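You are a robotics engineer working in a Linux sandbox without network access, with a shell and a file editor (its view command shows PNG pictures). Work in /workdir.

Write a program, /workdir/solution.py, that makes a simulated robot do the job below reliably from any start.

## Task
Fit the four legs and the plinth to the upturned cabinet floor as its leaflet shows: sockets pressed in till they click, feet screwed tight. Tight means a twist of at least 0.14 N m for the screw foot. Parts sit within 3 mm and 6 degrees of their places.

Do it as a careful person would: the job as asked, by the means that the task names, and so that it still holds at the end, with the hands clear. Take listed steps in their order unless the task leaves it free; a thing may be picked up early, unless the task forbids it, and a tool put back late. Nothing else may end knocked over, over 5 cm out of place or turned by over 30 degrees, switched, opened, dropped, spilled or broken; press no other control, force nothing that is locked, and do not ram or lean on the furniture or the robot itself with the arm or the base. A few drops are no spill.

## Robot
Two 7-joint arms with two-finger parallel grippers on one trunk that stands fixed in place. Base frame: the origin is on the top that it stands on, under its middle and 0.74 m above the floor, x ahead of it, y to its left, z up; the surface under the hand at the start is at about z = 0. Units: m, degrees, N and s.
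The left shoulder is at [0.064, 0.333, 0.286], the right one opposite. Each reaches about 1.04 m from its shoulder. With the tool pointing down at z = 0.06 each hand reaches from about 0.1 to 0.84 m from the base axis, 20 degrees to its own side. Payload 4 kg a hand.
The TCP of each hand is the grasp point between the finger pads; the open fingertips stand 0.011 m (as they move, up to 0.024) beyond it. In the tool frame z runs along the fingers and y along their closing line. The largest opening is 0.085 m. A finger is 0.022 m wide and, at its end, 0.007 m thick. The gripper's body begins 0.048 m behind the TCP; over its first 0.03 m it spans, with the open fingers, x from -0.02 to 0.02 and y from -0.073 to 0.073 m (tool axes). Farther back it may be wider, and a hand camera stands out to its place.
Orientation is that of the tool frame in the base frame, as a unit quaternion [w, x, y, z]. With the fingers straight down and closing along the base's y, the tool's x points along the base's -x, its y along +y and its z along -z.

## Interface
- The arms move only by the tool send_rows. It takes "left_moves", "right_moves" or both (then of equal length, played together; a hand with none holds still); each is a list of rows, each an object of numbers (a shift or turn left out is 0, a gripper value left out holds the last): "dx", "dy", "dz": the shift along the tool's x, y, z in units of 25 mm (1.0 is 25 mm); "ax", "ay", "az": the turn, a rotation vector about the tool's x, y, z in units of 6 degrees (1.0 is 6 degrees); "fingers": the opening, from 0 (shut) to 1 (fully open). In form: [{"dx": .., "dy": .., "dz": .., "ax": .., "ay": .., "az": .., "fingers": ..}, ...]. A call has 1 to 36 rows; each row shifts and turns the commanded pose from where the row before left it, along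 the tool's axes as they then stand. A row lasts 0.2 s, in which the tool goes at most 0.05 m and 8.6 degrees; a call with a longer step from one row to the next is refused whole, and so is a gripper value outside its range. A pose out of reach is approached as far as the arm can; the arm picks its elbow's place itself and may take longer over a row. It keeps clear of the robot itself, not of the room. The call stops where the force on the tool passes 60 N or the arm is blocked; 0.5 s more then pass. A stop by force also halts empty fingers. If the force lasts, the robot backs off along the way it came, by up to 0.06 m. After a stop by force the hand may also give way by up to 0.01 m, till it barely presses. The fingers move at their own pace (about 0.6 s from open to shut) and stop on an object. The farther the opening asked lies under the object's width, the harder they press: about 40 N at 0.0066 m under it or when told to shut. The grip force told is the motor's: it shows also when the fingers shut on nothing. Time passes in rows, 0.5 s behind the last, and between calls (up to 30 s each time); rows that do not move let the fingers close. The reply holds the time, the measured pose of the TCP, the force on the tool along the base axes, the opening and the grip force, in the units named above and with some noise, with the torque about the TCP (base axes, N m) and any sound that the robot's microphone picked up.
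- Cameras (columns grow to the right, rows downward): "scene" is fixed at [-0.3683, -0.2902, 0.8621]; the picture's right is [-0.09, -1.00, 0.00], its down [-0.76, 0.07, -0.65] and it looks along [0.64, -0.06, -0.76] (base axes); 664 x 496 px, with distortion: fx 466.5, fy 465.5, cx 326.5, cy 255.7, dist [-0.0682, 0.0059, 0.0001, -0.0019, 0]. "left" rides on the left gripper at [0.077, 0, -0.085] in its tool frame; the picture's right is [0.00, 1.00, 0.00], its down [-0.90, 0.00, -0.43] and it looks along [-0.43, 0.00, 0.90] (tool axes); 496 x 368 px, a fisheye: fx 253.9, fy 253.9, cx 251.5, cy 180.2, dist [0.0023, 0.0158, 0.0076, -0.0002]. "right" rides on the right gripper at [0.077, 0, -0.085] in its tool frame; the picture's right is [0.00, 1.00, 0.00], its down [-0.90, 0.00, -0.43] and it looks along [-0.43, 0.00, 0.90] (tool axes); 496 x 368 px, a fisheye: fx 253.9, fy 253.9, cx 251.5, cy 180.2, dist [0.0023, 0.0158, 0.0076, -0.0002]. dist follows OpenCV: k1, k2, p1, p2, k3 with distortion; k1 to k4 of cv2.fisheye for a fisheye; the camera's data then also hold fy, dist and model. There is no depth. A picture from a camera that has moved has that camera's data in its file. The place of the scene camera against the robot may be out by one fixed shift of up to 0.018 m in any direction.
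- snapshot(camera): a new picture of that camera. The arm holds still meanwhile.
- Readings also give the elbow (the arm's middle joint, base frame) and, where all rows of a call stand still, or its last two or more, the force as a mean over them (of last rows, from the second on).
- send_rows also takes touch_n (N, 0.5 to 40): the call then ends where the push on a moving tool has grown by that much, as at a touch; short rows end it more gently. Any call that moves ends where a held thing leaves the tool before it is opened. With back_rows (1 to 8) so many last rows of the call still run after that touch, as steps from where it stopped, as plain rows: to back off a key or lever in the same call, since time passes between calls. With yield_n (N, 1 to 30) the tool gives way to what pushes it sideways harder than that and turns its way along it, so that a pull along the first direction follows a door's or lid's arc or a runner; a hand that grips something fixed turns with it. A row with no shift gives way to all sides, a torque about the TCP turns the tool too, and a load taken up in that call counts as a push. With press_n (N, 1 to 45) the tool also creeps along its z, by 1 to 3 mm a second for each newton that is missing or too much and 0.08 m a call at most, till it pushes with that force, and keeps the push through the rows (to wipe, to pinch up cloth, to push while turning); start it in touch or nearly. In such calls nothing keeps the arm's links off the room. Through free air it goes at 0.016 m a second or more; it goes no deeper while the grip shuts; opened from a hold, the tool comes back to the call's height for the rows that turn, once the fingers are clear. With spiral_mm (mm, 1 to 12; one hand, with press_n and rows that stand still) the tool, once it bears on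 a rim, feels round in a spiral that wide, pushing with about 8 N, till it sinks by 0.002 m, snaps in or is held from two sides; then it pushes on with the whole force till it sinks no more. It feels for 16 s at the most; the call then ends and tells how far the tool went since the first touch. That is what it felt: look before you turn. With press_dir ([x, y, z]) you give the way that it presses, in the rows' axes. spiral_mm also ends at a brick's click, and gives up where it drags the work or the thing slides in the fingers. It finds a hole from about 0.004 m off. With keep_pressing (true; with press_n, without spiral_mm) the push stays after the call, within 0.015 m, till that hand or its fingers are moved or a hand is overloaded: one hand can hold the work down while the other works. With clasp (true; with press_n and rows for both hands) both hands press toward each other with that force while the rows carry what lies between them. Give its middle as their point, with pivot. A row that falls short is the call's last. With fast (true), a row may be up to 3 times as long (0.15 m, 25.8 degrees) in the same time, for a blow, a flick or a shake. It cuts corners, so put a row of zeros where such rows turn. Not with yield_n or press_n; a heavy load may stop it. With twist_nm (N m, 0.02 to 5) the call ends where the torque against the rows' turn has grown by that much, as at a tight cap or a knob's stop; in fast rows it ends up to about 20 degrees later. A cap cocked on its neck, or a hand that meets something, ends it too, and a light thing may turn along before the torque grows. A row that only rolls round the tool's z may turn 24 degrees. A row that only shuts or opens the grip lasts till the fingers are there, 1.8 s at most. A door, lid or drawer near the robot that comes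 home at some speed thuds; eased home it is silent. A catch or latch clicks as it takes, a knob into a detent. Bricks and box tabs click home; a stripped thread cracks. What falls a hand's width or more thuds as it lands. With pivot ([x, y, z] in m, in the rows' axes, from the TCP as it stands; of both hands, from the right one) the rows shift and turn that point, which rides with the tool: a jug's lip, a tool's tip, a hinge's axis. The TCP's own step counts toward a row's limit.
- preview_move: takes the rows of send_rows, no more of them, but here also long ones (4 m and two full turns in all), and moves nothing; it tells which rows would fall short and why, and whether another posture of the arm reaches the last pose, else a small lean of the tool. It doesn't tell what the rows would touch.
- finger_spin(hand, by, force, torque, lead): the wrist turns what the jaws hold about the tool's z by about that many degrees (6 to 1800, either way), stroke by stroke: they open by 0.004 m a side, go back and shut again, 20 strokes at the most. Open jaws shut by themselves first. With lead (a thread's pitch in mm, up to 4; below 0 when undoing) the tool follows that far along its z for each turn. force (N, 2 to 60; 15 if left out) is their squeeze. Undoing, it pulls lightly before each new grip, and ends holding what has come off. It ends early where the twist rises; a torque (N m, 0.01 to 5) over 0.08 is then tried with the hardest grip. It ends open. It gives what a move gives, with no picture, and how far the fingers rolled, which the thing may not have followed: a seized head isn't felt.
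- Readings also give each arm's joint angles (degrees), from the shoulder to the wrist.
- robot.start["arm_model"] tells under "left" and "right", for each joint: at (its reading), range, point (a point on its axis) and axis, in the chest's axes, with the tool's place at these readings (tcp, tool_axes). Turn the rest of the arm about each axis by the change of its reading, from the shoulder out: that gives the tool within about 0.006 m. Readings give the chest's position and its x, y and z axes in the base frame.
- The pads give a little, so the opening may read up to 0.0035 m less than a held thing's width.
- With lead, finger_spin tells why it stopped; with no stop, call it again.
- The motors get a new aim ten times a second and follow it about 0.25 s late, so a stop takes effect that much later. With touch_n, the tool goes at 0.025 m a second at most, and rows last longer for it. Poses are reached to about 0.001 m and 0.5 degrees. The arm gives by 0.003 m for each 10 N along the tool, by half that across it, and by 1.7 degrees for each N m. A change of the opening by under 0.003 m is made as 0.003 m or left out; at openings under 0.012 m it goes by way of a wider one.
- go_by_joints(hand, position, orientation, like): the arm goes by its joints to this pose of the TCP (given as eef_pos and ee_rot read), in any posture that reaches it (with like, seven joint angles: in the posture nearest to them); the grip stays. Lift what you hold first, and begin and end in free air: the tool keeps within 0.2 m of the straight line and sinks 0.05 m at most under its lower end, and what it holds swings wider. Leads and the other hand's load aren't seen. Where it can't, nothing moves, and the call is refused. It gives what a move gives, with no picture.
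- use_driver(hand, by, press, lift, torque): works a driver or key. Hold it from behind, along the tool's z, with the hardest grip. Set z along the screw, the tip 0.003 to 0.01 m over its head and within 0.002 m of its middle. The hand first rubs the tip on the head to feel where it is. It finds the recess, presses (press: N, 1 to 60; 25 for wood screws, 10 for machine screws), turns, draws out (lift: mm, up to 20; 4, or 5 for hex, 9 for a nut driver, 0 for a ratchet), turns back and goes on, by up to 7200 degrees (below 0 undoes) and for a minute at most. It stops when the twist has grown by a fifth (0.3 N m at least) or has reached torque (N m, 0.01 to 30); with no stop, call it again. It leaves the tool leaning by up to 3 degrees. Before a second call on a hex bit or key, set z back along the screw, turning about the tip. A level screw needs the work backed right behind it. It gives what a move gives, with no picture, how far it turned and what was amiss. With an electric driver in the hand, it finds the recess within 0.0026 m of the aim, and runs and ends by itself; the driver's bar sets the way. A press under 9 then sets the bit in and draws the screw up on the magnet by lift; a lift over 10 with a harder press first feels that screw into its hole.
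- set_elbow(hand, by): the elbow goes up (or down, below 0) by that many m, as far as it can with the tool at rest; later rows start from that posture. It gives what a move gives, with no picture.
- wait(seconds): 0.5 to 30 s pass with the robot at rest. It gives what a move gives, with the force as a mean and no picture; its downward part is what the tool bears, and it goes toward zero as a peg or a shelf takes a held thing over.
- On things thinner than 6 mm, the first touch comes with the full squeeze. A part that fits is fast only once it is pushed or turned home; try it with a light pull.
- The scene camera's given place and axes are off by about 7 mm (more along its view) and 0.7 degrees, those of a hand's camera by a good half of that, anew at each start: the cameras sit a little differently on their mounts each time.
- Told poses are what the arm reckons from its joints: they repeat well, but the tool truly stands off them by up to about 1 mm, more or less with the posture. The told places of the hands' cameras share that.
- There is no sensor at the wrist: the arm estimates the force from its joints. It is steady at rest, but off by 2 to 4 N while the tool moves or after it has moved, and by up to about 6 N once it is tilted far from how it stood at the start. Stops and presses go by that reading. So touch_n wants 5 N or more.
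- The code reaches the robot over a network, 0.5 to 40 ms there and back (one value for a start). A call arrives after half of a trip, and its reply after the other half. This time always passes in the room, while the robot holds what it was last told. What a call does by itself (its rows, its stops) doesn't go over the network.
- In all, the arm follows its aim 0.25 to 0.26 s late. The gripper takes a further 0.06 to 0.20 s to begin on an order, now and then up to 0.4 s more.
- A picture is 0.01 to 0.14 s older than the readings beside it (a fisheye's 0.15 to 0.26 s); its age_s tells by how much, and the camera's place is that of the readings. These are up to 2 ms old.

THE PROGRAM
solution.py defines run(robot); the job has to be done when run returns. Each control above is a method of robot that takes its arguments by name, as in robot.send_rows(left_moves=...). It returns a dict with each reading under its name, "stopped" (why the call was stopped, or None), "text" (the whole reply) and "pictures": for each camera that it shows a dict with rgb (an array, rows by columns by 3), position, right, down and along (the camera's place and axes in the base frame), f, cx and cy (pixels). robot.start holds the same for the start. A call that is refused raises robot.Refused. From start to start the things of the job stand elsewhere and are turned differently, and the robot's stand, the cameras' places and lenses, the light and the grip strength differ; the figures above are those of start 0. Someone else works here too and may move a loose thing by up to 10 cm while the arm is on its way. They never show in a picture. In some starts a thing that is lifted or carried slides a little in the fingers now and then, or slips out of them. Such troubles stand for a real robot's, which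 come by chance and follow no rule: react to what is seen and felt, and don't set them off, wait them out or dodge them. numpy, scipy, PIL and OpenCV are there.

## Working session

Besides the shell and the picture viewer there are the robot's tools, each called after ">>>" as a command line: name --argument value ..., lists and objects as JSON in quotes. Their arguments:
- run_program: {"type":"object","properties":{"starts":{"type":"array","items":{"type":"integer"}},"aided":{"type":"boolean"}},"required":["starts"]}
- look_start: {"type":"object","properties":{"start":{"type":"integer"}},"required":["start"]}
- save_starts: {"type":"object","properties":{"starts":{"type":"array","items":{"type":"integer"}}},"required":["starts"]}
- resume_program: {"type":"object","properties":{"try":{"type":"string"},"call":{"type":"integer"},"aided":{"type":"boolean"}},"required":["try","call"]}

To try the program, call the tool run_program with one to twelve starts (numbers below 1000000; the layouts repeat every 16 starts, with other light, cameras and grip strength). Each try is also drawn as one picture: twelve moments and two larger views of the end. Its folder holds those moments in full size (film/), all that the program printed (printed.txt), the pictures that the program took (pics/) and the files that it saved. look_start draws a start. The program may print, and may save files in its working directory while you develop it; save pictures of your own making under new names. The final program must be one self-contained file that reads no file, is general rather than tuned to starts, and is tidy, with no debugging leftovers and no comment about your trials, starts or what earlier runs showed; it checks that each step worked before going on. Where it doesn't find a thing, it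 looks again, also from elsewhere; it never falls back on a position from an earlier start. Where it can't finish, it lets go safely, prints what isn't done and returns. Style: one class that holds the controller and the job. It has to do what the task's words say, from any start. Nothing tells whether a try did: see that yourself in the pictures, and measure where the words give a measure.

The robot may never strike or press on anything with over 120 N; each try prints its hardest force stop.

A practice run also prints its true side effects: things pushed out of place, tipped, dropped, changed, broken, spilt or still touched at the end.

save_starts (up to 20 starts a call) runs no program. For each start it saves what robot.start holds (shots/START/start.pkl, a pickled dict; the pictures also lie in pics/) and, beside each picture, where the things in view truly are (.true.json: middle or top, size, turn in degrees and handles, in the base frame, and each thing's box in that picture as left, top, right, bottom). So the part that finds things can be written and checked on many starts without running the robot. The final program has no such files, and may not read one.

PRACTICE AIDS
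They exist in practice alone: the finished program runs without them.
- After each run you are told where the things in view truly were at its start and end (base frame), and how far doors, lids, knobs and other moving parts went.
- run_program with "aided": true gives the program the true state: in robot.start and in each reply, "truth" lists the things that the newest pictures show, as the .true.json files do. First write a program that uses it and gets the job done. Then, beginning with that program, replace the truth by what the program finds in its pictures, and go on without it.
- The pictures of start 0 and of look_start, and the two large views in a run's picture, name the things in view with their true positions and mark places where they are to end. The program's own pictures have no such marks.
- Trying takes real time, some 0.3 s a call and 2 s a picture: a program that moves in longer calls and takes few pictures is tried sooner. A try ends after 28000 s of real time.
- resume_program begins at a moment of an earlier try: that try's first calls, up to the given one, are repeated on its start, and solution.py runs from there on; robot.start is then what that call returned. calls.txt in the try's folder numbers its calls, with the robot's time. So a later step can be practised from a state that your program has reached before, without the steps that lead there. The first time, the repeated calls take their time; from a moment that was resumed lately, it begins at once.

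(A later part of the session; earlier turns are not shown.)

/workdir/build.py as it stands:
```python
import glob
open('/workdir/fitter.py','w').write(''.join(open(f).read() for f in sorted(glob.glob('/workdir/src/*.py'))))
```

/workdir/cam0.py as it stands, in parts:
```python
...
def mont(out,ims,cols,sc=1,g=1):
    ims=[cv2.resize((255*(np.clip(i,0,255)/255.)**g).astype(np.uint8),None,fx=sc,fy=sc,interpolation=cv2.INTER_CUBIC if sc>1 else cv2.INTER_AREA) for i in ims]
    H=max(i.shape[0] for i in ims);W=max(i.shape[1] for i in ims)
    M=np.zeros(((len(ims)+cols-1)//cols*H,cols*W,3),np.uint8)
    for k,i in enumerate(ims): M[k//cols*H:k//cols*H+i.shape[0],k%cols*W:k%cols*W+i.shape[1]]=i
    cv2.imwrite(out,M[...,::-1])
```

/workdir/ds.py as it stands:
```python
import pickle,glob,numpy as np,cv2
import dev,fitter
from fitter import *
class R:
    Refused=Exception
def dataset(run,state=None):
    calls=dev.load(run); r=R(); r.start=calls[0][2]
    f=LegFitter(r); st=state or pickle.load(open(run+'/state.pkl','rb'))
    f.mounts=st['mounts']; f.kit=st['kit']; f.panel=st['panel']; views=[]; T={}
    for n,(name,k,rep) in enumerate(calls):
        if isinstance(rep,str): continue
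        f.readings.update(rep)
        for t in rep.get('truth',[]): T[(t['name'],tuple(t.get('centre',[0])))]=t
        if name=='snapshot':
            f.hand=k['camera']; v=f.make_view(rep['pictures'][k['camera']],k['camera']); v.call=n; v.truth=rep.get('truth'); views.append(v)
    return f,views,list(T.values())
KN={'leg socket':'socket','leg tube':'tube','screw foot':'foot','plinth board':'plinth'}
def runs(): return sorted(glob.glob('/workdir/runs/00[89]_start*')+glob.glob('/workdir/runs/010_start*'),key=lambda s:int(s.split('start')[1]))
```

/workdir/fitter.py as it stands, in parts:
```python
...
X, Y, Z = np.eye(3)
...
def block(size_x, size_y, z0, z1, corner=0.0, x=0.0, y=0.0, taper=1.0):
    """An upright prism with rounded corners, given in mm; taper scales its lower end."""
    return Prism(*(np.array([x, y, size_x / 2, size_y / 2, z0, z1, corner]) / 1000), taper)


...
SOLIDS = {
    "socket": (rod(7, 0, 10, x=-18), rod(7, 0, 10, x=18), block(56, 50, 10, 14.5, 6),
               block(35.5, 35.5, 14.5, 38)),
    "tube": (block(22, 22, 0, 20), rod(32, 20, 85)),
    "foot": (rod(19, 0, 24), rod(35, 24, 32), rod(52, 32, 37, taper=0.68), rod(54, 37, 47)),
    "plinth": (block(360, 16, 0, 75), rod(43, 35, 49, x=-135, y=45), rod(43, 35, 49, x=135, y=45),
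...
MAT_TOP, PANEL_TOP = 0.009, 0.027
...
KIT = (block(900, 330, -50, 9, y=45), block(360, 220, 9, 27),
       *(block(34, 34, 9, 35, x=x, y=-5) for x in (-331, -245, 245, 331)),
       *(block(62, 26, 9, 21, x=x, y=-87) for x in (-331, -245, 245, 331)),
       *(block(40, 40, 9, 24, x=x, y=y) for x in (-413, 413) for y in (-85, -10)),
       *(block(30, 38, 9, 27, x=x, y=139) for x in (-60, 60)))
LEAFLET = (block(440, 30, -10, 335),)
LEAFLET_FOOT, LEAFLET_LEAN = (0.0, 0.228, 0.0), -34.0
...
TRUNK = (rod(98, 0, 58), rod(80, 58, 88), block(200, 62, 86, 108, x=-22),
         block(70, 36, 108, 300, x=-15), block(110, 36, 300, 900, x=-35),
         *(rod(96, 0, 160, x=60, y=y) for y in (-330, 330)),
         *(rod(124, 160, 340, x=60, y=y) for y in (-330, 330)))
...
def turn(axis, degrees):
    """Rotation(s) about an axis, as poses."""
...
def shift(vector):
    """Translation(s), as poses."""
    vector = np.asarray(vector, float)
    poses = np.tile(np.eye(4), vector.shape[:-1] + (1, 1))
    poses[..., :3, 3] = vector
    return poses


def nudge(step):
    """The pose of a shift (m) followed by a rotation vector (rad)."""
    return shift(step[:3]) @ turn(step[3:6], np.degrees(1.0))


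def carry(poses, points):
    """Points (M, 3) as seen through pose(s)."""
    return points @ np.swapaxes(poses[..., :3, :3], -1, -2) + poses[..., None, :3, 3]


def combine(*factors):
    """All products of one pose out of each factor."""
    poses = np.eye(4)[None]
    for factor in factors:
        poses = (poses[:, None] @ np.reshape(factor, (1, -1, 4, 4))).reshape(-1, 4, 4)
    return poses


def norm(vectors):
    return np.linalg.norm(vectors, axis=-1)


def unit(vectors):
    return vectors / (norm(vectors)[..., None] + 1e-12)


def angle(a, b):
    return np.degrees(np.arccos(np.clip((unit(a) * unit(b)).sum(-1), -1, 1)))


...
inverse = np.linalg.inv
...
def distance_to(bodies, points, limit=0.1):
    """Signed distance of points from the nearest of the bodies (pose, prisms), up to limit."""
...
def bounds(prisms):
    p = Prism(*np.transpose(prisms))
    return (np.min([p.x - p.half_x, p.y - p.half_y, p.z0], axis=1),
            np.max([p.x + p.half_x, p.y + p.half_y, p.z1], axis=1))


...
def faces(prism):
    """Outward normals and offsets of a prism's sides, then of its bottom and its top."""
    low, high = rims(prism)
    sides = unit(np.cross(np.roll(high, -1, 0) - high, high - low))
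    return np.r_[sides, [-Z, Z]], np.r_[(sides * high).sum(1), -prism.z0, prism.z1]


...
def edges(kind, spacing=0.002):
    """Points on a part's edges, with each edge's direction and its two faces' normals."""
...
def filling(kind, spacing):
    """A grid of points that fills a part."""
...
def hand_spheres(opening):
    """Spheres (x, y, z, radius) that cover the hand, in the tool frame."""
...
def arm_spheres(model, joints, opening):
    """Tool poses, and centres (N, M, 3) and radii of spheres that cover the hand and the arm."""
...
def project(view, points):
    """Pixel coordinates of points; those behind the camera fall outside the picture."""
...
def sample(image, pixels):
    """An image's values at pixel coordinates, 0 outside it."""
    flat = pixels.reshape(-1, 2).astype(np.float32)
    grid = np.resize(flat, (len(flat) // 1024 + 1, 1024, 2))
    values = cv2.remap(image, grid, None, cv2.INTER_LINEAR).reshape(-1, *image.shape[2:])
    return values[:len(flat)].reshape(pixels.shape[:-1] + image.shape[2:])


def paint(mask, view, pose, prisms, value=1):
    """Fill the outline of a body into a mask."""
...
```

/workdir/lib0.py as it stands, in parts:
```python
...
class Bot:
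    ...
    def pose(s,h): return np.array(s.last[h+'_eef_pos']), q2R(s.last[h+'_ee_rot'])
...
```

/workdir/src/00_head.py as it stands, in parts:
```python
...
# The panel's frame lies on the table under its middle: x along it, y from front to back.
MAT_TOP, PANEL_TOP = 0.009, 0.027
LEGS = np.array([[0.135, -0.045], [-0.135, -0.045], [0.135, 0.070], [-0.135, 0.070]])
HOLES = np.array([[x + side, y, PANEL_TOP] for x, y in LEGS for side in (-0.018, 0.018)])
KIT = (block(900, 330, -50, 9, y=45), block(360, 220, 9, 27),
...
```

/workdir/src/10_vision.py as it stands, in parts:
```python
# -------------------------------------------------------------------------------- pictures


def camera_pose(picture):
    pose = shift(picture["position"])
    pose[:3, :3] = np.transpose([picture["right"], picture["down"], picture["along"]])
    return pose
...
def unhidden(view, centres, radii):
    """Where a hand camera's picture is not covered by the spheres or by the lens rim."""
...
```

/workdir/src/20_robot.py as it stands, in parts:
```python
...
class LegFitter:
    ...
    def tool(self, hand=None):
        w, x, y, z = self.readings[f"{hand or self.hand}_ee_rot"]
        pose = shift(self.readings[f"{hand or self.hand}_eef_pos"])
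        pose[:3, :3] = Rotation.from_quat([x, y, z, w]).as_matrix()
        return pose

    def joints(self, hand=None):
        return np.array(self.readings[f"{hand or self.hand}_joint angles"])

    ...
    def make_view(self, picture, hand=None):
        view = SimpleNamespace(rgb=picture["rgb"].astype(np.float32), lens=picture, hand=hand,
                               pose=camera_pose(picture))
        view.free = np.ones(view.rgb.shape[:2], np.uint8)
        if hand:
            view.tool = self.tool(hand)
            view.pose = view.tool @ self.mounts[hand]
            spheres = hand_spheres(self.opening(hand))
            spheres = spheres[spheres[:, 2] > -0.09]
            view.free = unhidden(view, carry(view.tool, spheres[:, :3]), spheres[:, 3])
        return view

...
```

View /workdir/v/a.png

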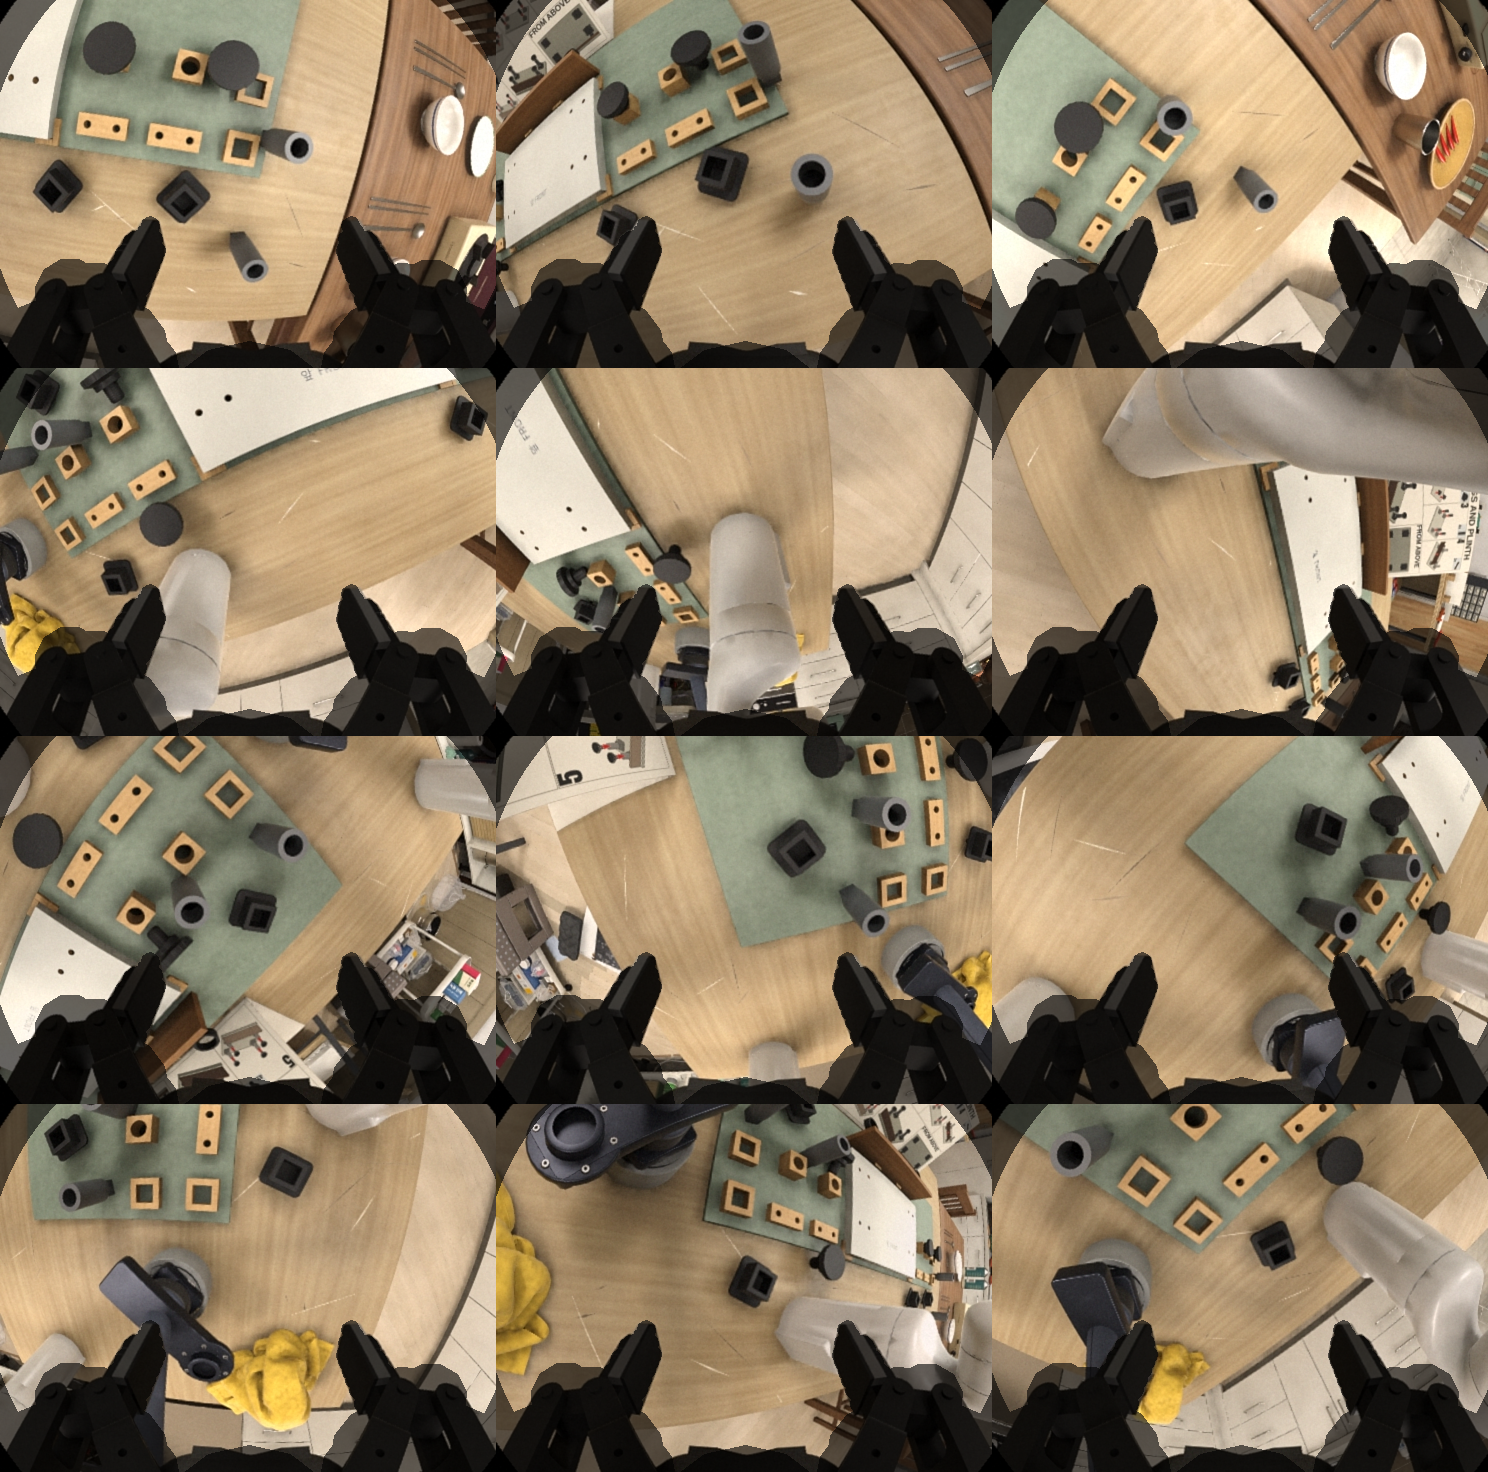

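```bash
cd /workdir && cat >> ds.py <<'E'
H={'socket':.038,'tube':.085,'foot':.047,'plinth':.075}
def true_pose(t):
    k=KN[t['name']]
    return k,shift(np.array(t['centre'])-Z*H[k]/2)@turn(Z,t['yaw'])
E
cat > t2.py <<'E'
from ds import *
for run in runs():
    f,V,T=dataset(run)
    W=[];out={}
    for v in V[:6]:
        pts=carry(f.panel,np.array([[x,y,PANEL_TOP] for x in np.linspace(-.1,.1,9) for y in np.linspace(-.06,.08,8)]))
        px=project(v,pts); ok=sample(v.free,px)>0
        W.append(np.median(sample(v.rgb,px)[ok],0))
    W=np.array(W); print(run[-8:],W.round(0).tolist())
    w=np.median(W/W.mean(1,keepdims=True),0)
    for v in V[6:]:
        rgb=cv2.GaussianBlur(v.rgb,(0,0),0.8)/w
        lum=rgb.mean(-1); ref=np.median(lum[v.free>0])
        for t in T:
            if t['name'] in KN and t['tilt']<2 and KN[t['name']]!='plinth':
                k,P=true_pose(t); m=paint(np.zeros(lum.shape,np.uint8),v,P,SOLIDS[k]); m=cv2.erode(m,np.ones((5,5)))&v.free
                if norm(v.pose[:3,3]-P[:3,3])<.4: out.setdefault(k,[]).append(np.c_[rgb[m>0],np.full((m>0).sum(),ref)])
        for k,pts in (('mat',[[x,y,.009] for x in np.r_[.22:.44:.01,-.44:-.22:.01] for y in np.r_[.14:.2:.01]]),('table',[[x,y,0] for x in np.r_[0:.3:.01] for y in np.r_[-.3:-.24:.01]])):
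            px=project(v,carry(f.kit,np.array(pts))); ok=sample(v.free,px)>0
            out.setdefault(k,[]).append(np.c_[sample(rgb,px)[ok],np.full(ok.sum(),ref)])
    for k,a in out.items():
        a=np.vstack(a); l=a[:,:3].mean(1)
        rb=(a[:,0]-a[:,2])/(l+10); g=(a[:,1]-(a[:,0]+a[:,2])/2)/(l+10)
        print('  ',k.ljust(7),'lum',np.percentile(l,[10,50,90]).round(0),'rel',np.percentile(l/a[:,3],[10,50,90]).round(2),'r-b',np.percentile(rb,[10,50,90]).round(2),'g',np.percentile(g,[10,50,90]).round(2))
E
python3 t2.py
```

```text
8_start0 [[241.0, 244.0, 242.0], [227.0, 229.0, 228.0], [231.0, 233.0, 232.0], [220.0, 222.0, 221.0], [240.0, 242.0, 241.0], [244.0, 246.0, 246.0]]
   socket  lum [17. 41. 67.] rel [0.11 0.26 0.42] r-b [-0.06 -0.03  0.06] g [-0.04 -0.02 -0.  ]
   foot    lum [ 43.  61. 101.] rel [0.29 0.4  0.69] r-b [-0.07 -0.05  0.03] g [-0.03 -0.02 -0.  ]
   mat     lum [ 57. 140. 170.] rel [0.37 0.97 1.06] r-b [-0.04 -0.02 -0.01] g [-0.    0.08  0.09]
   table   lum [143. 166. 181.] rel [0.95 1.   1.09] r-b [0.26 0.31 0.33] g [0.01 0.02 0.02]
   tube    lum [ 25.  79. 140.] rel [0.16 0.5  0.91] r-b [-0.11 -0.05  0.05] g [-0.03 -0.01  0.01]
9_start1 [[223.0, 230.0, 223.0], [216.0, 224.0, 217.0], [216.0, 224.0, 217.0], [203.0, 211.0, 204.0], [207.0, 215.0, 209.0], [216.0, 223.0, 217.0]]
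   socket  lum [10. 33. 55.] rel [0.08 0.25 0.39] r-b [-0.07 -0.03  0.04] g [-0.03 -0.01  0.02]
   foot    lum [39. 54. 70.] rel [0.28 0.38 0.48] r-b [-0.07 -0.05 -0.02] g [-0.03 -0.02 -0.  ]
   mat     lum [ 80. 128. 175.] rel [0.59 0.98 1.39] r-b [-0.04 -0.02 -0.  ] g [0.02 0.08 0.09]
   table   lum [135. 151. 171.] rel [0.97 1.03 1.19] r-b [0.24 0.31 0.34] g [0.01 0.02 0.03]
   tube    lum [ 17.  64. 128.] rel [0.13 0.47 0.91] r-b [-0.1  -0.06  0.04] g [-0.03 -0.01  0.02]
9_start2 [[248.0, 237.0, 217.0], [232.0, 221.0, 203.0], [232.0, 222.0, 204.0], [245.0, 235.0, 215.0], [240.0, 229.0, 210.0], [248.0, 237.0, 218.0]]
   socket  lum [15. 37. 60.] rel [0.1  0.25 0.4 ] r-b [-0.04  0.    0.08] g [-0.03 -0.02  0.01]
   foot    lum [44. 62. 98.] rel [0.31 0.4  0.58] r-b [-0.05 -0.02  0.05] g [-0.03 -0.02 -0.  ]
   mat     lum [ 75. 141. 168.] rel [0.55 0.96 1.1 ] r-b [-0.02 -0.    0.32] g [-0.01  0.07  0.08]
   table   lum [159. 173. 191.] rel [1.   1.09 1.32] r-b [0.04 0.29 0.32] g [-0.01  0.02  0.03]
   tube    lum [ 22.  68. 127.] rel [0.15 0.46 0.88] r-b [-0.07 -0.03  0.08] g [-0.02 -0.01  0.02]
9_start3 [[247.0, 253.0, 252.0], [207.0, 212.0, 210.0], [201.0, 206.0, 205.0], [205.0, 211.0, 209.0], [255.0, 254.0, 254.0], [202.0, 208.0, 207.0]]
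   socket  lum [17. 40. 68.] rel [0.11 0.25 0.42] r-b [-0.08 -0.05  0.02] g [-0.03 -0.01  0.01]
   foot    lum [49. 62. 89.] rel [0.33 0.41 0.58] r-b [-0.08 -0.06 -0.04] g [-0.03 -0.02 -0.  ]
   mat     lum [ 33. 128. 171.] rel [0.22 0.91 1.02] r-b [-0.06 -0.03 -0.02] g [-0.01  0.08  0.09]
   table   lum [144. 170. 189.] rel [0.93 1.04 1.22] r-b [0.18 0.3  0.32] g [0.   0.02 0.02]
   tube    lum [ 25.  80. 133.] rel [0.17 0.51 0.86] r-b [-0.11 -0.06  0.07] g [-0.03 -0.01  0.02]
9_start4 [[205.0, 209.0, 203.0], [232.0, 237.0, 231.0], [211.0, 215.0, 209.0], [216.0, 220.0, 214.0], [213.0, 218.0, 211.0], [228.0, 232.0, 225.0]]
   socket  lum [12. 38. 73.] rel [0.09 0.26 0.48] r-b [-0.07 -0.03  0.06] g [-0.04 -0.01  0.01]
   foot    lum [51. 58. 86.] rel [0.36 0.43 0.57] r-b [-0.07 -0.05 -0.03] g [-0.03 -0.02 -0.  ]
   mat     lum [120. 137. 166.] rel [0.82 1.04 1.12] r-b [-0.03 -0.02 -0.01] g [0.06 0.08 0.09]
   table   lum [134. 156. 178.] rel [0.93 1.05 1.27] r-b [0.19 0.31 0.34] g [0.   0.02 0.03]
   tube    lum [ 16.  64. 125.] rel [0.12 0.44 0.91] r-b [-0.1  -0.05  0.05] g [-0.03 -0.01  0.02]
8_start5 [[226.0, 253.0, 254.0], [209.0, 240.0, 240.0], [193.0, 220.0, 221.0], [179.0, 204.0, 204.0], [211.0, 241.0, 241.0], [198.0, 226.0, 226.0]]
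   socket  lum [15. 36. 59.] rel [0.1  0.24 0.38] r-b [-0.12 -0.06  0.  ] g [-0.02 -0.    0.03]
   mat     lum [129. 155. 208.] rel [0.85 1.02 1.5 ] r-b [-0.03 -0.02 -0.01] g [0.04 0.08 0.09]
   table   lum [142. 172. 205.] rel [0.93 1.03 1.3 ] r-b [0.15 0.3  0.32] g [0.01 0.02 0.03]
   tube    lum [ 36.  76. 142.] rel [0.23 0.48 0.89] r-b [-0.13 -0.06  0.05] g [-0.02 -0.    0.02]
   foot    lum [45. 68. 96.] rel [0.29 0.38 0.58] r-b [-0.08 -0.06 -0.  ] g [-0.03 -0.01  0.  ]
9_start6 [[196.0, 193.0, 178.0], [213.0, 210.0, 193.0], [206.0, 203.0, 186.0], [206.0, 203.0, 186.0], [214.0, 211.0, 194.0], [208.0, 204.0, 187.0]]
   socket  lum [10. 30. 53.] rel [0.08 0.23 0.38] r-b [-0.03 -0.    0.07] g [-0.03 -0.01  0.02]
   foot    lum [38. 50. 68.] rel [0.29 0.37 0.5 ] r-b [-0.04 -0.02  0.02] g [-0.03 -0.02 -0.  ]
   mat     lum [ 76. 120. 158.] rel [0.57 1.   1.07] r-b [-0.02 -0.01  0.01] g [0.05 0.08 0.09]
   table   lum [116. 140. 156.] rel [0.92 1.01 1.15] r-b [0.24 0.32 0.35] g [0.01 0.02 0.03]
   tube    lum [ 17.  56. 109.] rel [0.14 0.47 0.88] r-b [-0.06 -0.03  0.07] g [-0.03 -0.01  0.02]
9_start7 [[255.0, 255.0, 255.0], [255.0, 255.0, 255.0], [215.0, 229.0, 220.0], [226.0, 240.0, 230.0], [254.0, 255.0, 255.0], [255.0, 255.0, 255.0]]
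   socket  lum [15. 42. 72.] rel [0.09 0.25 0.41] r-b [-0.08 -0.06  0.01] g [0.02 0.03 0.05]
   foot    lum [ 58.  68. 104.] rel [0.34 0.41 0.64] r-b [-0.09 -0.07 -0.05] g [0.02 0.03 0.05]
   mat     lum [ 59. 148. 201.] rel [0.34 0.95 1.21] r-b [-0.06 -0.04 -0.02] g [0.05 0.13 0.14]
   table   lum [156. 190. 216.] rel [0.93 1.02 1.25] r-b [0.19 0.28 0.31] g [0.06 0.07 0.07]
   tube    lum [ 24.  72. 153.] rel [0.14 0.43 0.9 ] r-b [-0.12 -0.06  0.07] g [0.02 0.04 0.06]
9_start8 [[224.0, 228.0, 223.0], [216.0, 219.0, 214.0], [202.0, 206.0, 201.0], [204.0, 207.0, 203.0], [224.0, 227.0, 224.0], [230.0, 234.0, 229.0]]
   socket  lum [12. 34. 62.] rel [0.08 0.22 0.41] r-b [-0.06 -0.03  0.06] g [-0.04 -0.02  0.  ]
   foot    lum [46. 57. 82.] rel [0.33 0.39 0.55] r-b [-0.07 -0.05 -0.03] g [-0.04 -0.02 -0.01]
   mat     lum [ 46. 138. 164.] rel [0.35 0.96 1.05] r-b [-0.04 -0.02 -0.01] g [-0.    0.08  0.09]
   table   lum [132. 156. 176.] rel [0.88 1.   1.09] r-b [0.25 0.31 0.34] g [0.01 0.02 0.02]
   tube    lum [ 21.  58. 146.] rel [0.14 0.38 0.91] r-b [-0.09 -0.04  0.09] g [-0.03 -0.01  0.02]
```

```bash
cd /workdir && cat > src/15_parts.py <<'E'
def colour_balance(views, kit):
    """The camera's gains for red, green and blue, from how it shows the mat."""
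    spots = carry(kit, np.array([[x, y, MAT_TOP] for x in np.arange(-0.43, 0.44, 0.02)
                                 for y in (0.05, 0.08, 0.11, 0.16, 0.19) if abs(x) > 0.2]))
    colours = []
    for view in views:
        pixels = project(view, spots)
        colours.append(sample(view.rgb, pixels)[sample(view.free, pixels) > 0] + 1)
    colours = np.vstack(colours)
    return np.median(colours / colours.mean(1, keepdims=True), 0) / MAT_COLOUR


def develop(view, balance):
    """Add a picture's tones, and how much each pixel looks like a dark or a grey part."""
    red, green, blue = np.moveaxis(view.rgb / np.float32(balance), -1, 0)
    light = (red + green + blue) / 3
    orange, greenish = (cv2.GaussianBlur(tint, (0, 0), 0.9)
                        for tint in (red - blue, green - (red + blue) / 2))
    coloured = np.maximum((orange / (light + 10) - 0.02) / 0.2,
                          (greenish / (light + 10) + 0.005) / 0.07)
    ground = (coloured > 0.8) & (view.free > 0)
    level = np.percentile(light[ground], 60) if ground.sum() > 2000 else 150.0
    light = cv2.GaussianBlur(light, (0, 0), 0.6) / level
    grey = 1 - np.maximum(coloured, (light - 0.8) / 0.3)
    view.parts = np.clip(np.maximum(grey, (0.5 - light) / 0.2), 0, 1).astype(np.float32)
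    view.tones = np.dstack([light, orange / level * 0.5, greenish / level * 1.5]).astype(np.float32)
    return view


E
python3 - <<'E'
s=open('/workdir/src/00_head.py').read()
s=s.replace("MAT_TOP, PANEL_TOP = 0.009, 0.027\n","MAT_TOP, PANEL_TOP = 0.009, 0.027\nMAT_COLOUR = (0.96, 1.058, 0.982)\n")
open('/workdir/src/00_head.py','w').write(s)
E
python3 build.py; cat > t2.py <<'E'
from ds import *
from cam0 import mont
ims=[]
for run,idx in (('runs/009_start7',(1,9,15)),('runs/008_start5',(3,10,16))):
    f,V,T=dataset(run); b=colour_balance(V,f.kit); print(b)
    for v in V: develop(v,b)
    ims+=[V[i].rgb for i in idx]+[np.dstack([255-255*V[i].parts]*3)*(0.6+0.4*V[i].free[...,None]) for i in idx]
mont('v/a.png',ims,3,1)
E
python3 t2.py
```

```text
[0.97367813 1.02488542 0.99711257]
[0.91291157 1.03509753 1.0468161 ]
```

View /workdir/v/a.png

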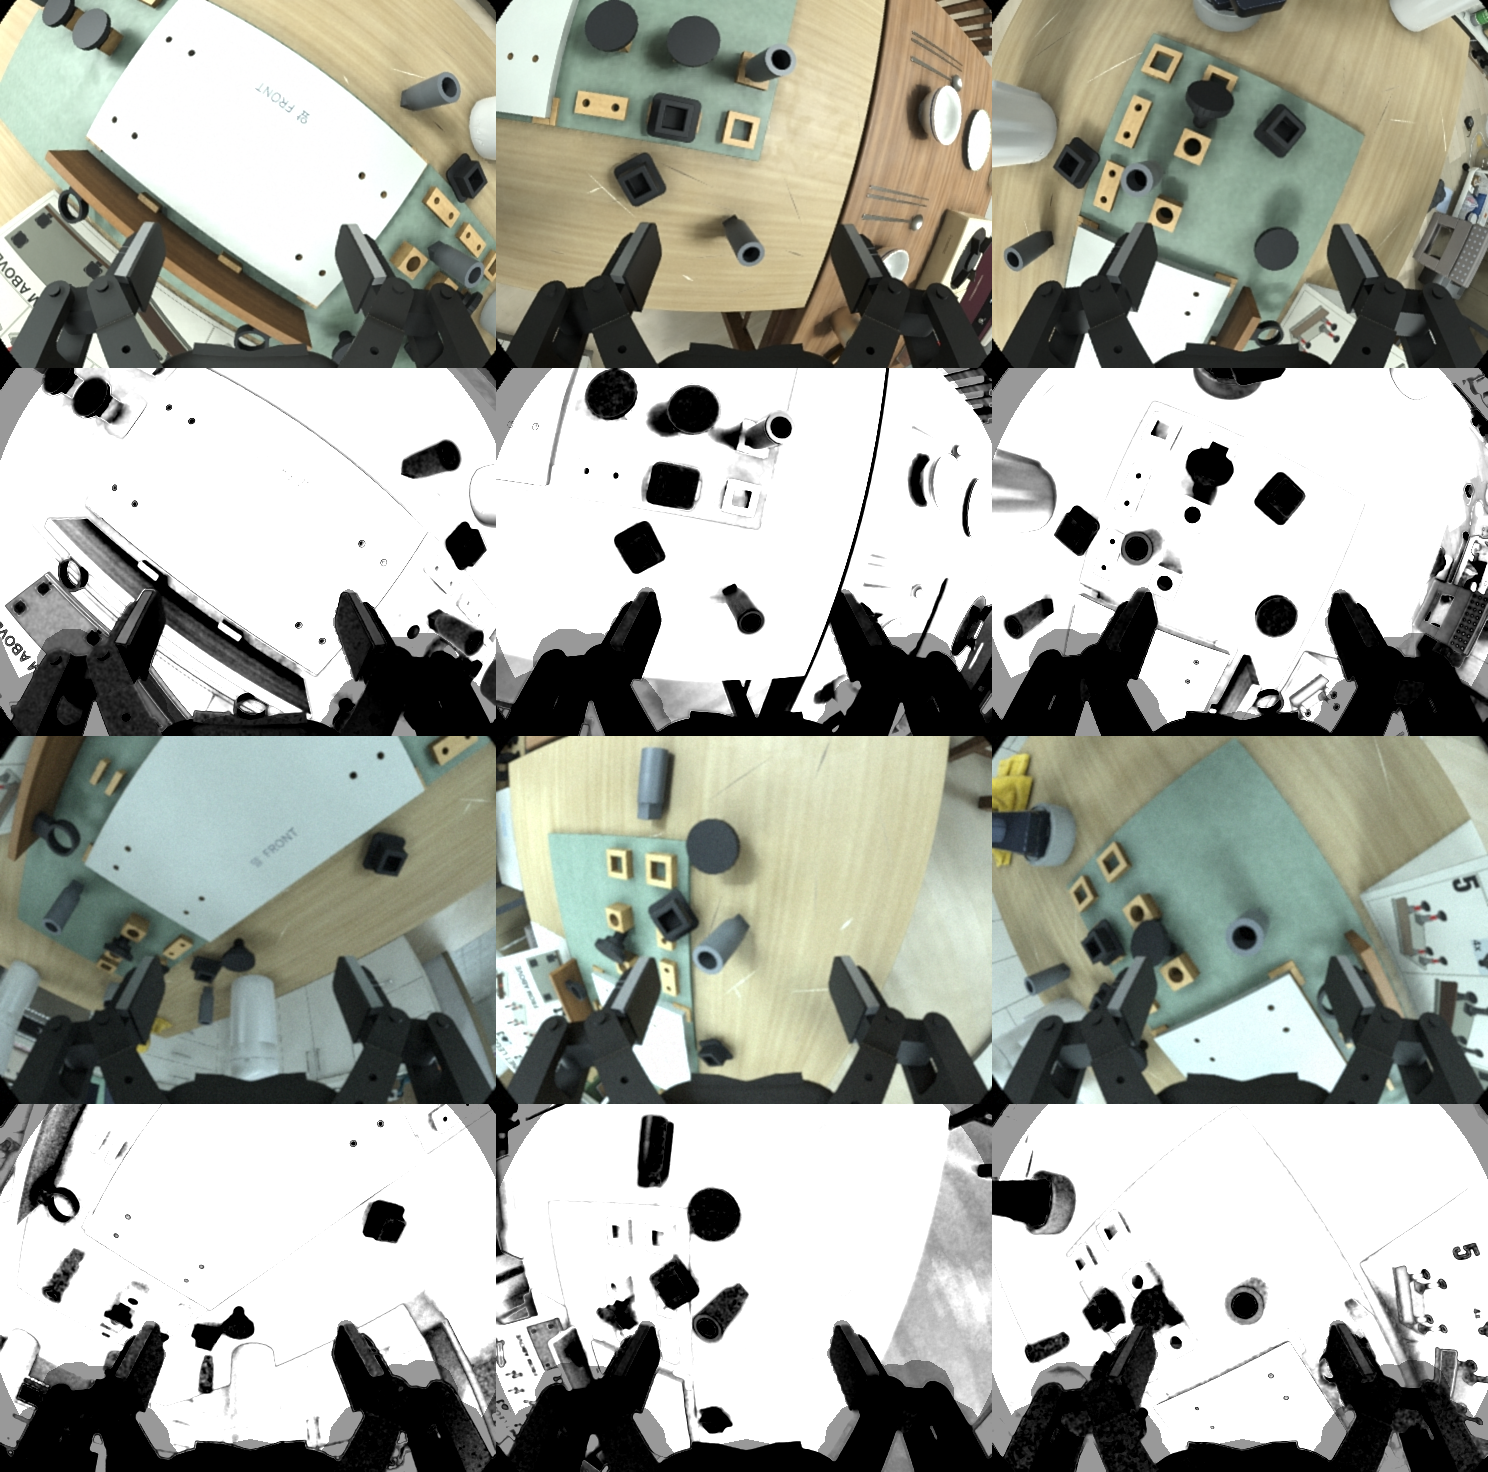

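```bash
cd /workdir && python3 - <<'E'
s=open('/workdir/src/15_parts.py').read()
s=s.replace("""    grey = 1 - np.maximum(coloured, (light - 0.8) / 0.3)
    view.parts = np.clip(np.maximum(grey, (0.5 - light) / 0.2), 0, 1).astype(np.float32)
""","""    grey = 1 - np.maximum(coloured, (light + 1.5 * np.minimum(orange / level, 0) - 0.85) / 0.3)
    view.parts = np.clip(np.maximum(grey, (0.38 - light) / 0.16), 0, 1).astype(np.float32)
""")
s+='''def crossings(origin, points, pose, prisms, shrink):
    """Where sight lines first enter the prisms, as a share of the way to the points."""
    start = (origin - pose[:3, 3]) @ pose[:3, :3]
    ways = (points - origin) @ pose[:3, :3]
    first = np.full(len(points), np.inf)
    for prism in prisms:
        normals, offsets = faces(prism)
        rates = ways @ normals.T + 1e-12
        shares = (offsets - shrink - normals @ start) / rates
        enter = np.where(rates < 0, shares, -np.inf).max(1)
        leave = np.where(rates > 0, shares, np.inf).min(1)
        first = np.where((enter < leave) & (leave > 0), np.minimum(first, enter), first)
    return first


def in_the_way(view, pose, bodies):
    """Those prisms of the bodies that may hide some of a part at the pose."""
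    line = pose[:3, 3] + 0.03 * pose[:3, 2] - view.pose[:3, 3]
    way = view.pose[:3, 3] + line * np.linspace(0.1, 1.1, 16)[:, None]
    return [(place, prisms) for place, prisms in bodies
            if distance_to([(place, prisms)], way, 0.07).min() < 0.06]


def visible_edges(view, kind, pose, bodies):
    """Edge points that a view shows: their places, directions, sides and if they are outline."""
    points, directions, first, second = edges(kind)
    eye = carry(inverse(pose), view.pose[None, :3, 3])[0]
    facing = [((eye - points) * normal).sum(1) > 0 for normal in (first, second)]
    contour = facing[0] != facing[1]
    crease = facing[0] & facing[1] & ((first * second).sum(1) < 0.85)
    opening = facing[0] & ((first * second).sum(1) > 0.9999)
    index = np.flatnonzero(contour | crease | opening)
    hit = crossings(eye, points[index], np.eye(4), SOLIDS[kind], 0.0002)
    clear = hit > 1
    world = carry(pose, points[index])
    for place, prisms in bodies:
        clear &= crossings(view.pose[:3, 3], world, place, prisms, -0.0003) > 0.995
    outline = (contour[index] & np.isinf(hit))[clear]
    index = index[clear]
    return points[index], directions[index], (first + second)[index], outline


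def seek_edges(view, pose, seen, reach):
    """Search the picture across each edge point, up to reach pixels to either side."""
    points, directions, sides, outline = seen
    pixels, ahead, beside = project(view, carry(pose, np.stack(
        [points, points + 0.0005 * directions, points + 0.0005 * sides])))
    along = ahead - pixels
    across = unit(along[:, ::-1] * [1, -1])
    across *= np.sign(((beside - pixels) * across).sum(1) + 1e-9)[:, None]
    steps = np.arange(-reach - 1.5, reach + 1.6, 0.5)
    lines = pixels[:, None] + across[:, None] * steps[:, None]
    tones = sum(sample(view.tones, lines + unit(along)[:, None] * aside) for aside in (-1, 0, 1)) / 3
    rise = tones[:, 3:] - tones[:, :-3]
    strength = norm(rise) / (0.25 + (tones[:, 3:, 0] + tones[:, :-3, 0]) / 6)
    inward = rise[..., 0] + 2 * (rise[..., 1] + rise[..., 2]) < 0
    strength[outline[:, None] & inward] *= 0.2
    steps = steps[:-3] + 0.75
    before, here, after = strength[:, :-2], strength[:, 1:-1], strength[:, 2:]
    merit = np.sqrt(here) * np.exp(-(steps[1:-1] / reach) ** 2) * ((here >= before) & (here > after))
    rows, best = np.arange(len(points)), merit.argmax(1)
    before, here, after = before[rows, best], here[rows, best], after[rows, best]
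    offset = steps[best + 1] + np.clip(0.25 * (after - before) / (2 * here - before - after + 1e-9),
                                       -0.5, 0.5)
    usable = sample(view.free, lines[:, [0, len(steps) // 2, -1]]).all(1) & (norm(along) > 0.1)
    weight = np.clip((here - 0.04) / 0.2, 0, 1) * (merit.max(1) > 0)
    weight *= np.where(outline, 1.0, 0.5) * np.minimum(norm(along) * 2, 1)
    inside, outside = sample(view.parts, pixels + across * np.array([-2.0, 2.5])[:, None, None])
    return SimpleNamespace(**{name: values[usable] for name, values in dict(
        points=points, across=across, found=pixels + across * offset[:, None], offset=offset,
        weight=weight, outline=outline, inside=inside, outside=outside,
        sharp=here > 0.07).items()})


def fit_shape(kind, pose, views, bodies=(), slack=(0.01,) * 3 + (10,) * 3, reaches=(6, 4, 2.5, 2)):
    """Refine a part's pose on its edges in the views, and tell how well it then fits (0 to 1).

    slack says how far the given pose may be off, along and about the part's own axes.
    """
    middle = shift(np.mean(bounds(SOLIDS[kind]), 0))
    given, stiffness = pose @ middle, 1 / np.r_[slack[:3], np.radians(slack[3:])]
    hiders = [in_the_way(view, pose, bodies) for view in views]
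    trials = middle @ np.stack([nudge(step) for step in np.eye(7, 6) * 1e-4]) @ inverse(middle)
    for reach in (*reaches, None):
        matches = [seek_edges(view, pose, visible_edges(view, kind, pose, near), reach or 2)
                   for view, near in zip(views, hiders)]
        for _ in range(3 if reach else 0):
            drift = inverse(given) @ pose @ middle
            rates = [np.diag(stiffness)]
            misses = [np.r_[drift[:3, 3], Rotation.from_matrix(drift[:3, :3]).as_rotvec()] * stiffness]
            for view, match in zip(views, matches):
                gaps = ((project(view, carry(pose @ trials, match.points)) - match.found)
                        * match.across).sum(-1)
                trust = np.sqrt(match.weight) / (1 + (gaps[6] / (0.4 * reach)) ** 2)
                rates.append((gaps[:6] - gaps[6]).T / 1e-4 * trust[:, None])
                misses.append(gaps[6] * trust)
            step = np.linalg.lstsq(np.vstack(rates), -np.concatenate(misses), rcond=None)[0]
            pose = pose @ middle @ nudge(step) @ inverse(middle)
    outline, offset, sharp, inside, outside = (
        np.concatenate([getattr(match, name) for match in matches])
        for name in ("outline", "offset", "sharp", "inside", "outside"))
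    if outline.sum() < 12:
        return pose, 0.0
    close = sharp * np.exp(-(offset / 1.2) ** 2)
    return pose, (np.average(close, weights=np.where(outline, 1, 0.4))
                  * np.clip(inside - 0.5 * outside, 0, 1)[outline].mean() ** 0.5)


def carve(views, points, known):
    """Which points look like a part from every side, leaving aside the known bodies."""
    yes, no = np.zeros((2, len(points)))
    for view in views:
        hidden = np.zeros_like(view.free)
        for pose, prisms in known:
            paint(hidden, view, pose, prisms)
        hidden = cv2.dilate(hidden, np.ones((3, 3), np.uint8))
        verdict = np.where(view.parts > 0.5, 1 - hidden, 2).astype(np.uint8) * view.free
        index = np.flatnonzero((no < 3) & (norm(points - view.pose[:3, 3]) < 0.5))
        column, row = np.round(project(view, points[index])).astype(int).T
        inside = (column >= 0) & (column < verdict.shape[1]) & (row >= 0) & (row < verdict.shape[0])
        votes = verdict[row[inside], column[inside]]
        yes[index[inside]] += votes == 1
        no[index[inside]] += votes == 2
    return (yes >= 2) & (no < 3) & (no <= 0.25 * yes)


@lru_cache(None)
def attitudes(kind):
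    """Orientations about its middle that cover all the ways in which a part can lie."""
    poses = [turn(Z, heading) @ turn(Y, tilt) for tilt in range(0, 181, 15) for heading in
             np.linspace(0, 360, int(20 * np.sin(np.radians(tilt))) + 1, endpoint=False)]
    spins = np.arange(0, 180, 22.5) if kind == "socket" else [0]
    return combine(poses, turn(Z, spins), shift(-np.mean(bounds(SOLIDS[kind]), 0)))


def guesses(kind, solid, origin, count):
    """Poses in which a part fills much of a voxel solid, the best and distinct ones first."""
    depth = ndimage.distance_transform_edt(solid) - ndimage.distance_transform_edt(~solid)
    field = ndimage.gaussian_filter(np.clip(depth, -3, 1), 0.8)
    slopes = np.stack(np.gradient(ndimage.gaussian_filter(np.clip(depth, -6, 2), 1.0)), -1)
    cells = np.argwhere(solid)
    thickness = ndimage.gaussian_filter(solid.astype(float), 3)
    seed = np.unravel_index(thickness.argmax(), solid.shape)
    places = np.tile(cells[norm(cells - seed) < 9].mean(0), (len(attitudes(kind)), 1))
    clouds = carry(attitudes(kind), filling(kind, 0.008)) / VOXEL
    for _ in range(8):
        index = tuple(np.moveaxis(np.clip(np.round(clouds + places[:, None]).astype(int), 0,
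                                          np.array(solid.shape) - 1), -1, 0))
        places += 3 * slopes[index].mean(1)
    poses = shift(origin + places * VOXEL) @ attitudes(kind)
    merit = field[index].mean(1) + 0.1 * (poses[:, 2, 2] > 0.999)
    chosen = []
    for _ in range(count):
        chosen.append(poses[merit.argmax()])
        alike = angle(poses[:, :3, 2], chosen[-1][:3, 2]) < 28
        if kind == "socket":
            alike &= abs(poses[:, :3, 0] @ chosen[-1][:3, 0]) > 0.85
        merit[alike] = -np.inf
    return chosen


def best_views(views, point, count):
    """Near and clear views of a point, from different sides."""
    lines = np.array([view.pose[:3, 3] - point for view in views])
    patch = point + np.r_[np.eye(3), -np.eye(3)] * 0.025
    merit = np.array([sample(view.free, project(view, patch)).mean() ** 2 for view in views])
    merit = merit / norm(lines) ** 2 * (norm(lines) < 0.5)
    chosen = []
    while len(chosen) < count and merit.max() > 0:
        chosen.append(merit.argmax())
        merit *= np.clip(angle(lines, lines[chosen[-1]]) / 30, 0.3, 1)
        merit[chosen[-1]] = 0
    return [views[i] for i in chosen]


def fit_turned(kind, pose, views, bodies, **options):
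    """Like fit_shape, but also trying the turns about its axis that are easily mixed up."""
    fits = [fit_shape(kind, pose, views, bodies, **options)]
    for spin in {"socket": (90,), "tube": (22.5, 45, 67.5)}.get(kind, ()):
        fits.append(fit_shape(kind, fits[0][0] @ turn(Z, spin), views, bodies,
                              **{**options, "reaches": (4, 2.5, 2)}))
    return max(fits, key=lambda fit: fit[1])


def find_parts(views, frame, low, high, known, fixtures, kinds):
    """New parts (kind, pose, fit) in a box of the frame, and boxes round what else stands there."""
    grid = np.stack(np.meshgrid(*map(np.arange, low, high, [VOXEL] * 3), indexing="ij"), -1)
    points = carry(frame, grid.reshape(-1, 3))
    alive = np.flatnonzero(carve(views, points, known))
    alive = alive[distance_to(fixtures + known, points[alive]) > 0]
    found, clutter = [], []
    while True:
        solid = np.zeros(grid.shape[:3], bool)
        solid.flat[alive] = True
        labels, _ = ndimage.label(ndimage.binary_opening(solid, np.ones((3, 3, 2))))
        sizes = np.bincount(labels.ravel())[1:] * VOXEL ** 3
        if sizes.max(initial=0) < 1.2e-5:
            return found, clutter
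        cells = np.argwhere(labels == sizes.argmax() + 1)
        first, last = np.maximum(cells.min(0) - 8, 0), cells.max(0) + 9
        piece = ndimage.binary_dilation((labels == sizes.argmax() + 1)[tuple(map(slice, first, last))],
                                        iterations=4, mask=solid[tuple(map(slice, first, last))])
        bodies = known + [(pose, SOLIDS[kind]) for kind, pose, _ in found]
        fits = []
        for kind in kinds:
            for guess in guesses(kind, np.pad(piece, 4), grid[tuple(first)] - 4 * VOXEL, 3):
                near = best_views(views, carry(frame @ guess, Z[None] * 0.025)[0], 4)
                if near:
                    fits.append((kind, near,
                                 *fit_shape(kind, frame @ guess, near, fixtures + bodies)))
        fits = [(kind, *fit_turned(kind, pose, near, fixtures + bodies))
                for kind, near, pose, _ in sorted(fits, key=lambda fit: -fit[3])[:3]]
        kind, pose, quality = max(fits, key=lambda fit: fit[2], default=(None, None, 0))
        before = len(alive)
        if quality > GOOD_FIT:
            body = (pose, SOLIDS[kind])
            alive = alive[distance_to([body], points[alive]) > 0.006]
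        if len(alive) < before - 100:
            found.append((kind, pose, quality))
            alive = alive[carve(views, points[alive], bodies + [body])]
        else:
            alive = np.setdiff1d(alive, np.ravel_multi_index(cells.T, solid.shape))
            near, far = grid[tuple(cells.min(0))] * 1000, grid[tuple(cells.max(0))] * 1000
            size, middle = far - near + 6, (near + far) / 2
            clutter.append((frame, (block(*size[:2], 0, far[2] + 4, x=middle[0], y=middle[1]),)))


'''
open('/workdir/src/15_parts.py','w').write(s)
s=open('/workdir/src/10_vision.py').read()
s=s.replace("-------- pictures\n\n","-------- pictures\n\nVOXEL = 0.004\nGOOD_FIT = 0.5\n\n",1)
open('/workdir/src/10_vision.py','w').write(s)
s=open('/workdir/src/20_robot.py').read()
old=s[s.index("            spheres = hand_spheres(self.opening(hand))"):s.index("        return view\n")]
s=s.replace(old,'''            _, centres, radii = arm_spheres(self.arms[hand], self.joints(hand)[None],
                                            self.opening(hand))
            ahead = (centres[0] - view.tool[:3, 3]) @ view.tool[:3, 2] > -0.09
            view.free = paint(unhidden(view, centres[0, ahead], radii[ahead]), view, np.eye(4),
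                              TRUNK, 0)
''')
open('/workdir/src/20_robot.py','w').write(s)
E
python3 build.py; cat >> ds.py <<'E'
def draw(view,things,g=0.7):
    S=3
    im=cv2.resize((255*(np.clip(view.rgb,0,255)/255)**g*(0.6+0.4*view.free[...,None])).astype(np.uint8),None,fx=S,fy=S,interpolation=cv2.INTER_CUBIC)
    for k,P,*_ in things:
        pts,d,s,o=visible_edges(view,k,P,[])
        if not len(pts): continue
        for p,oo in zip(project(view,carry(P,pts)),o):
            cv2.circle(im,tuple(int(x) for x in np.round((p+.5)*S-.5)),1,(255,0,0) if oo else (255,255,0),-1)
    return im
def crop(view,k,P,r=0.06,size=240,things=None):
    im=draw(view,things or [(k,P)]); c=carry(P,np.mean(bounds(SOLIDS[k]),0)[None])[0]
    px=(project(view,c[None])[0]*3).astype(int); R=int(r/norm(c-view.pose[:3,3])*254*3)
    im=cv2.copyMakeBorder(im,2000,2000,2000,2000,0)[px[1]+2000-R:px[1]+2000+R,px[0]+2000-R:px[0]+2000+R]
    return cv2.resize(im,(size,size),interpolation=cv2.INTER_AREA)
def compare(k,P,T):
    c=carry(P,np.mean(bounds(SOLIDS[k]),0)[None])[0]
    t=min([t for t in T if t['name'] in KN],key=lambda t:norm(c-t['centre']))
    per={'socket':180,'tube':90,'foot':1,'plinth':360}[k]
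    yaw=np.degrees(np.arctan2(P[1,0],P[0,0])); dy=(yaw-t['yaw']+per/2)%per-per/2
    return KN[t['name']],(c-t['centre'])*1000,angle(P[:3,2],Z),t['tilt'],dy,t
E
cat > t3.py <<'E'
from ds import *
import sys,time
from cam0 import mont
for run in runs():
    if sys.argv[1:] and run.split('start')[1] not in sys.argv[1:]: continue
    f,V,T=dataset(run)
    if run.endswith('t2'): f.kit=f.panel=f.kit@shift([0,-.025,0])
    b=colour_balance(V,f.kit)
    for v in V: develop(v,b)
    t0=time.time()
    fix=[(f.kit,KIT),(np.eye(4),TRUNK),(f.kit@shift(LEAFLET_FOOT)@turn(X,LEAFLET_LEAN),LEAFLET)]
    known=[(true_pose(t)[1]@shift([0,-.0292,0]),SOLIDS['plinth']) for t in T if t['name'].startswith('plinth')]
    found,cl=find_parts(V,f.kit,(-.66,-.4,.002),(.66,.24,.115),known,fix,('socket','tube','foot'))
    print(run[-8:],len(found),'found',len(cl),'clutter',round(time.time()-t0,1),'s')
    for k,P,q in found:
        tk,e,ti,tt,dy,t=compare(k,P,T)
        bad=tk!=k or norm(e)>1.6 or abs(ti-tt)>2.5 or (tt<5 and abs(dy)>3)
        if bad or len(sys.argv)==2: print('  ',k.ljust(6),tk.ljust(6),'q %.2f'%q,e.round(1),'tilt %.1f %d'%(ti,tt),'yaw %.1f'%dy,t['centre'],'<<<' if bad else '')
    print('   q',sorted(round(q,2) for _,_,q in found))
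    for c in cl: print('   clutter',np.round(c[1][0][:6],3))
    if len(sys.argv)==2:
        mont('v/a.png',[crop(v,k,P) for k,P,q in found for v in best_views(V,P[:3,3]+.02*Z,2)],6,1)
E
python3 t3.py 0
```

```text
8_start0 12 found 0 clutter 13.6 s
   socket socket q 0.65 [ 0.  -0.  -0.7] tilt 4.2 4 yaw 0.6 [0.109, -0.116, 0.031] 
   socket socket q 0.66 [-0.2  0.6 -1. ] tilt 0.6 0 yaw 0.1 [-0.028, -0.146, 0.019] 
   socket socket q 0.65 [-0.3  0.4 -1.4] tilt 1.2 0 yaw 0.5 [0.614, -0.757, 0.019] 
   socket socket q 0.64 [-0.1  0.3 -1.1] tilt 0.6 0 yaw -0.0 [0.455, -0.644, 0.019] 
   foot   foot   q 0.66 [ 0.7  0.  -0.8] tilt 0.7 0 yaw 0.5 [0.298, -0.064, 0.033] 
   foot   foot   q 0.72 [ 0.1 -0.9 -0.5] tilt 0.7 0 yaw -0.5 [0.14, -0.267, 0.024] 
   tube   tube   q 0.55 [ 1.1 -0.  -0.5] tilt 0.5 0 yaw 3.7 [0.207, -0.192, 0.052] <<<
   foot   foot   q 0.73 [-0.5 -1.1 -0.5] tilt 1.8 0 yaw 0.4 [0.587, -0.523, 0.035] 
   tube   tube   q 0.57 [-0.5  0.  -0.9] tilt 0.3 0 yaw -41.1 [0.649, -0.699, 0.052] <<<
   tube   tube   q 0.63 [-0.3  0.3 -0.8] tilt 0.2 0 yaw -1.2 [0.549, -0.72, 0.043] 
   tube   tube   q 0.81 [-0.5 -0.1 -0.7] tilt 0.7 0 yaw 0.7 [0.087, 0.048, 0.043] 
   foot   foot   q 0.65 [ 0.   0.3 -0.1] tilt 44.5 44 yaw -0.1 [0.674, -0.622, 0.031] 
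   q [np.float64(0.55), np.float64(0.57), np.float64(0.63), np.float64(0.64), np.float64(0.65), np.float64(0.65), np.float64(0.65), np.float64(0.66), np.float64(0.66), np.float64(0.72), np.float64(0.73), np.float64(0.81)]
```

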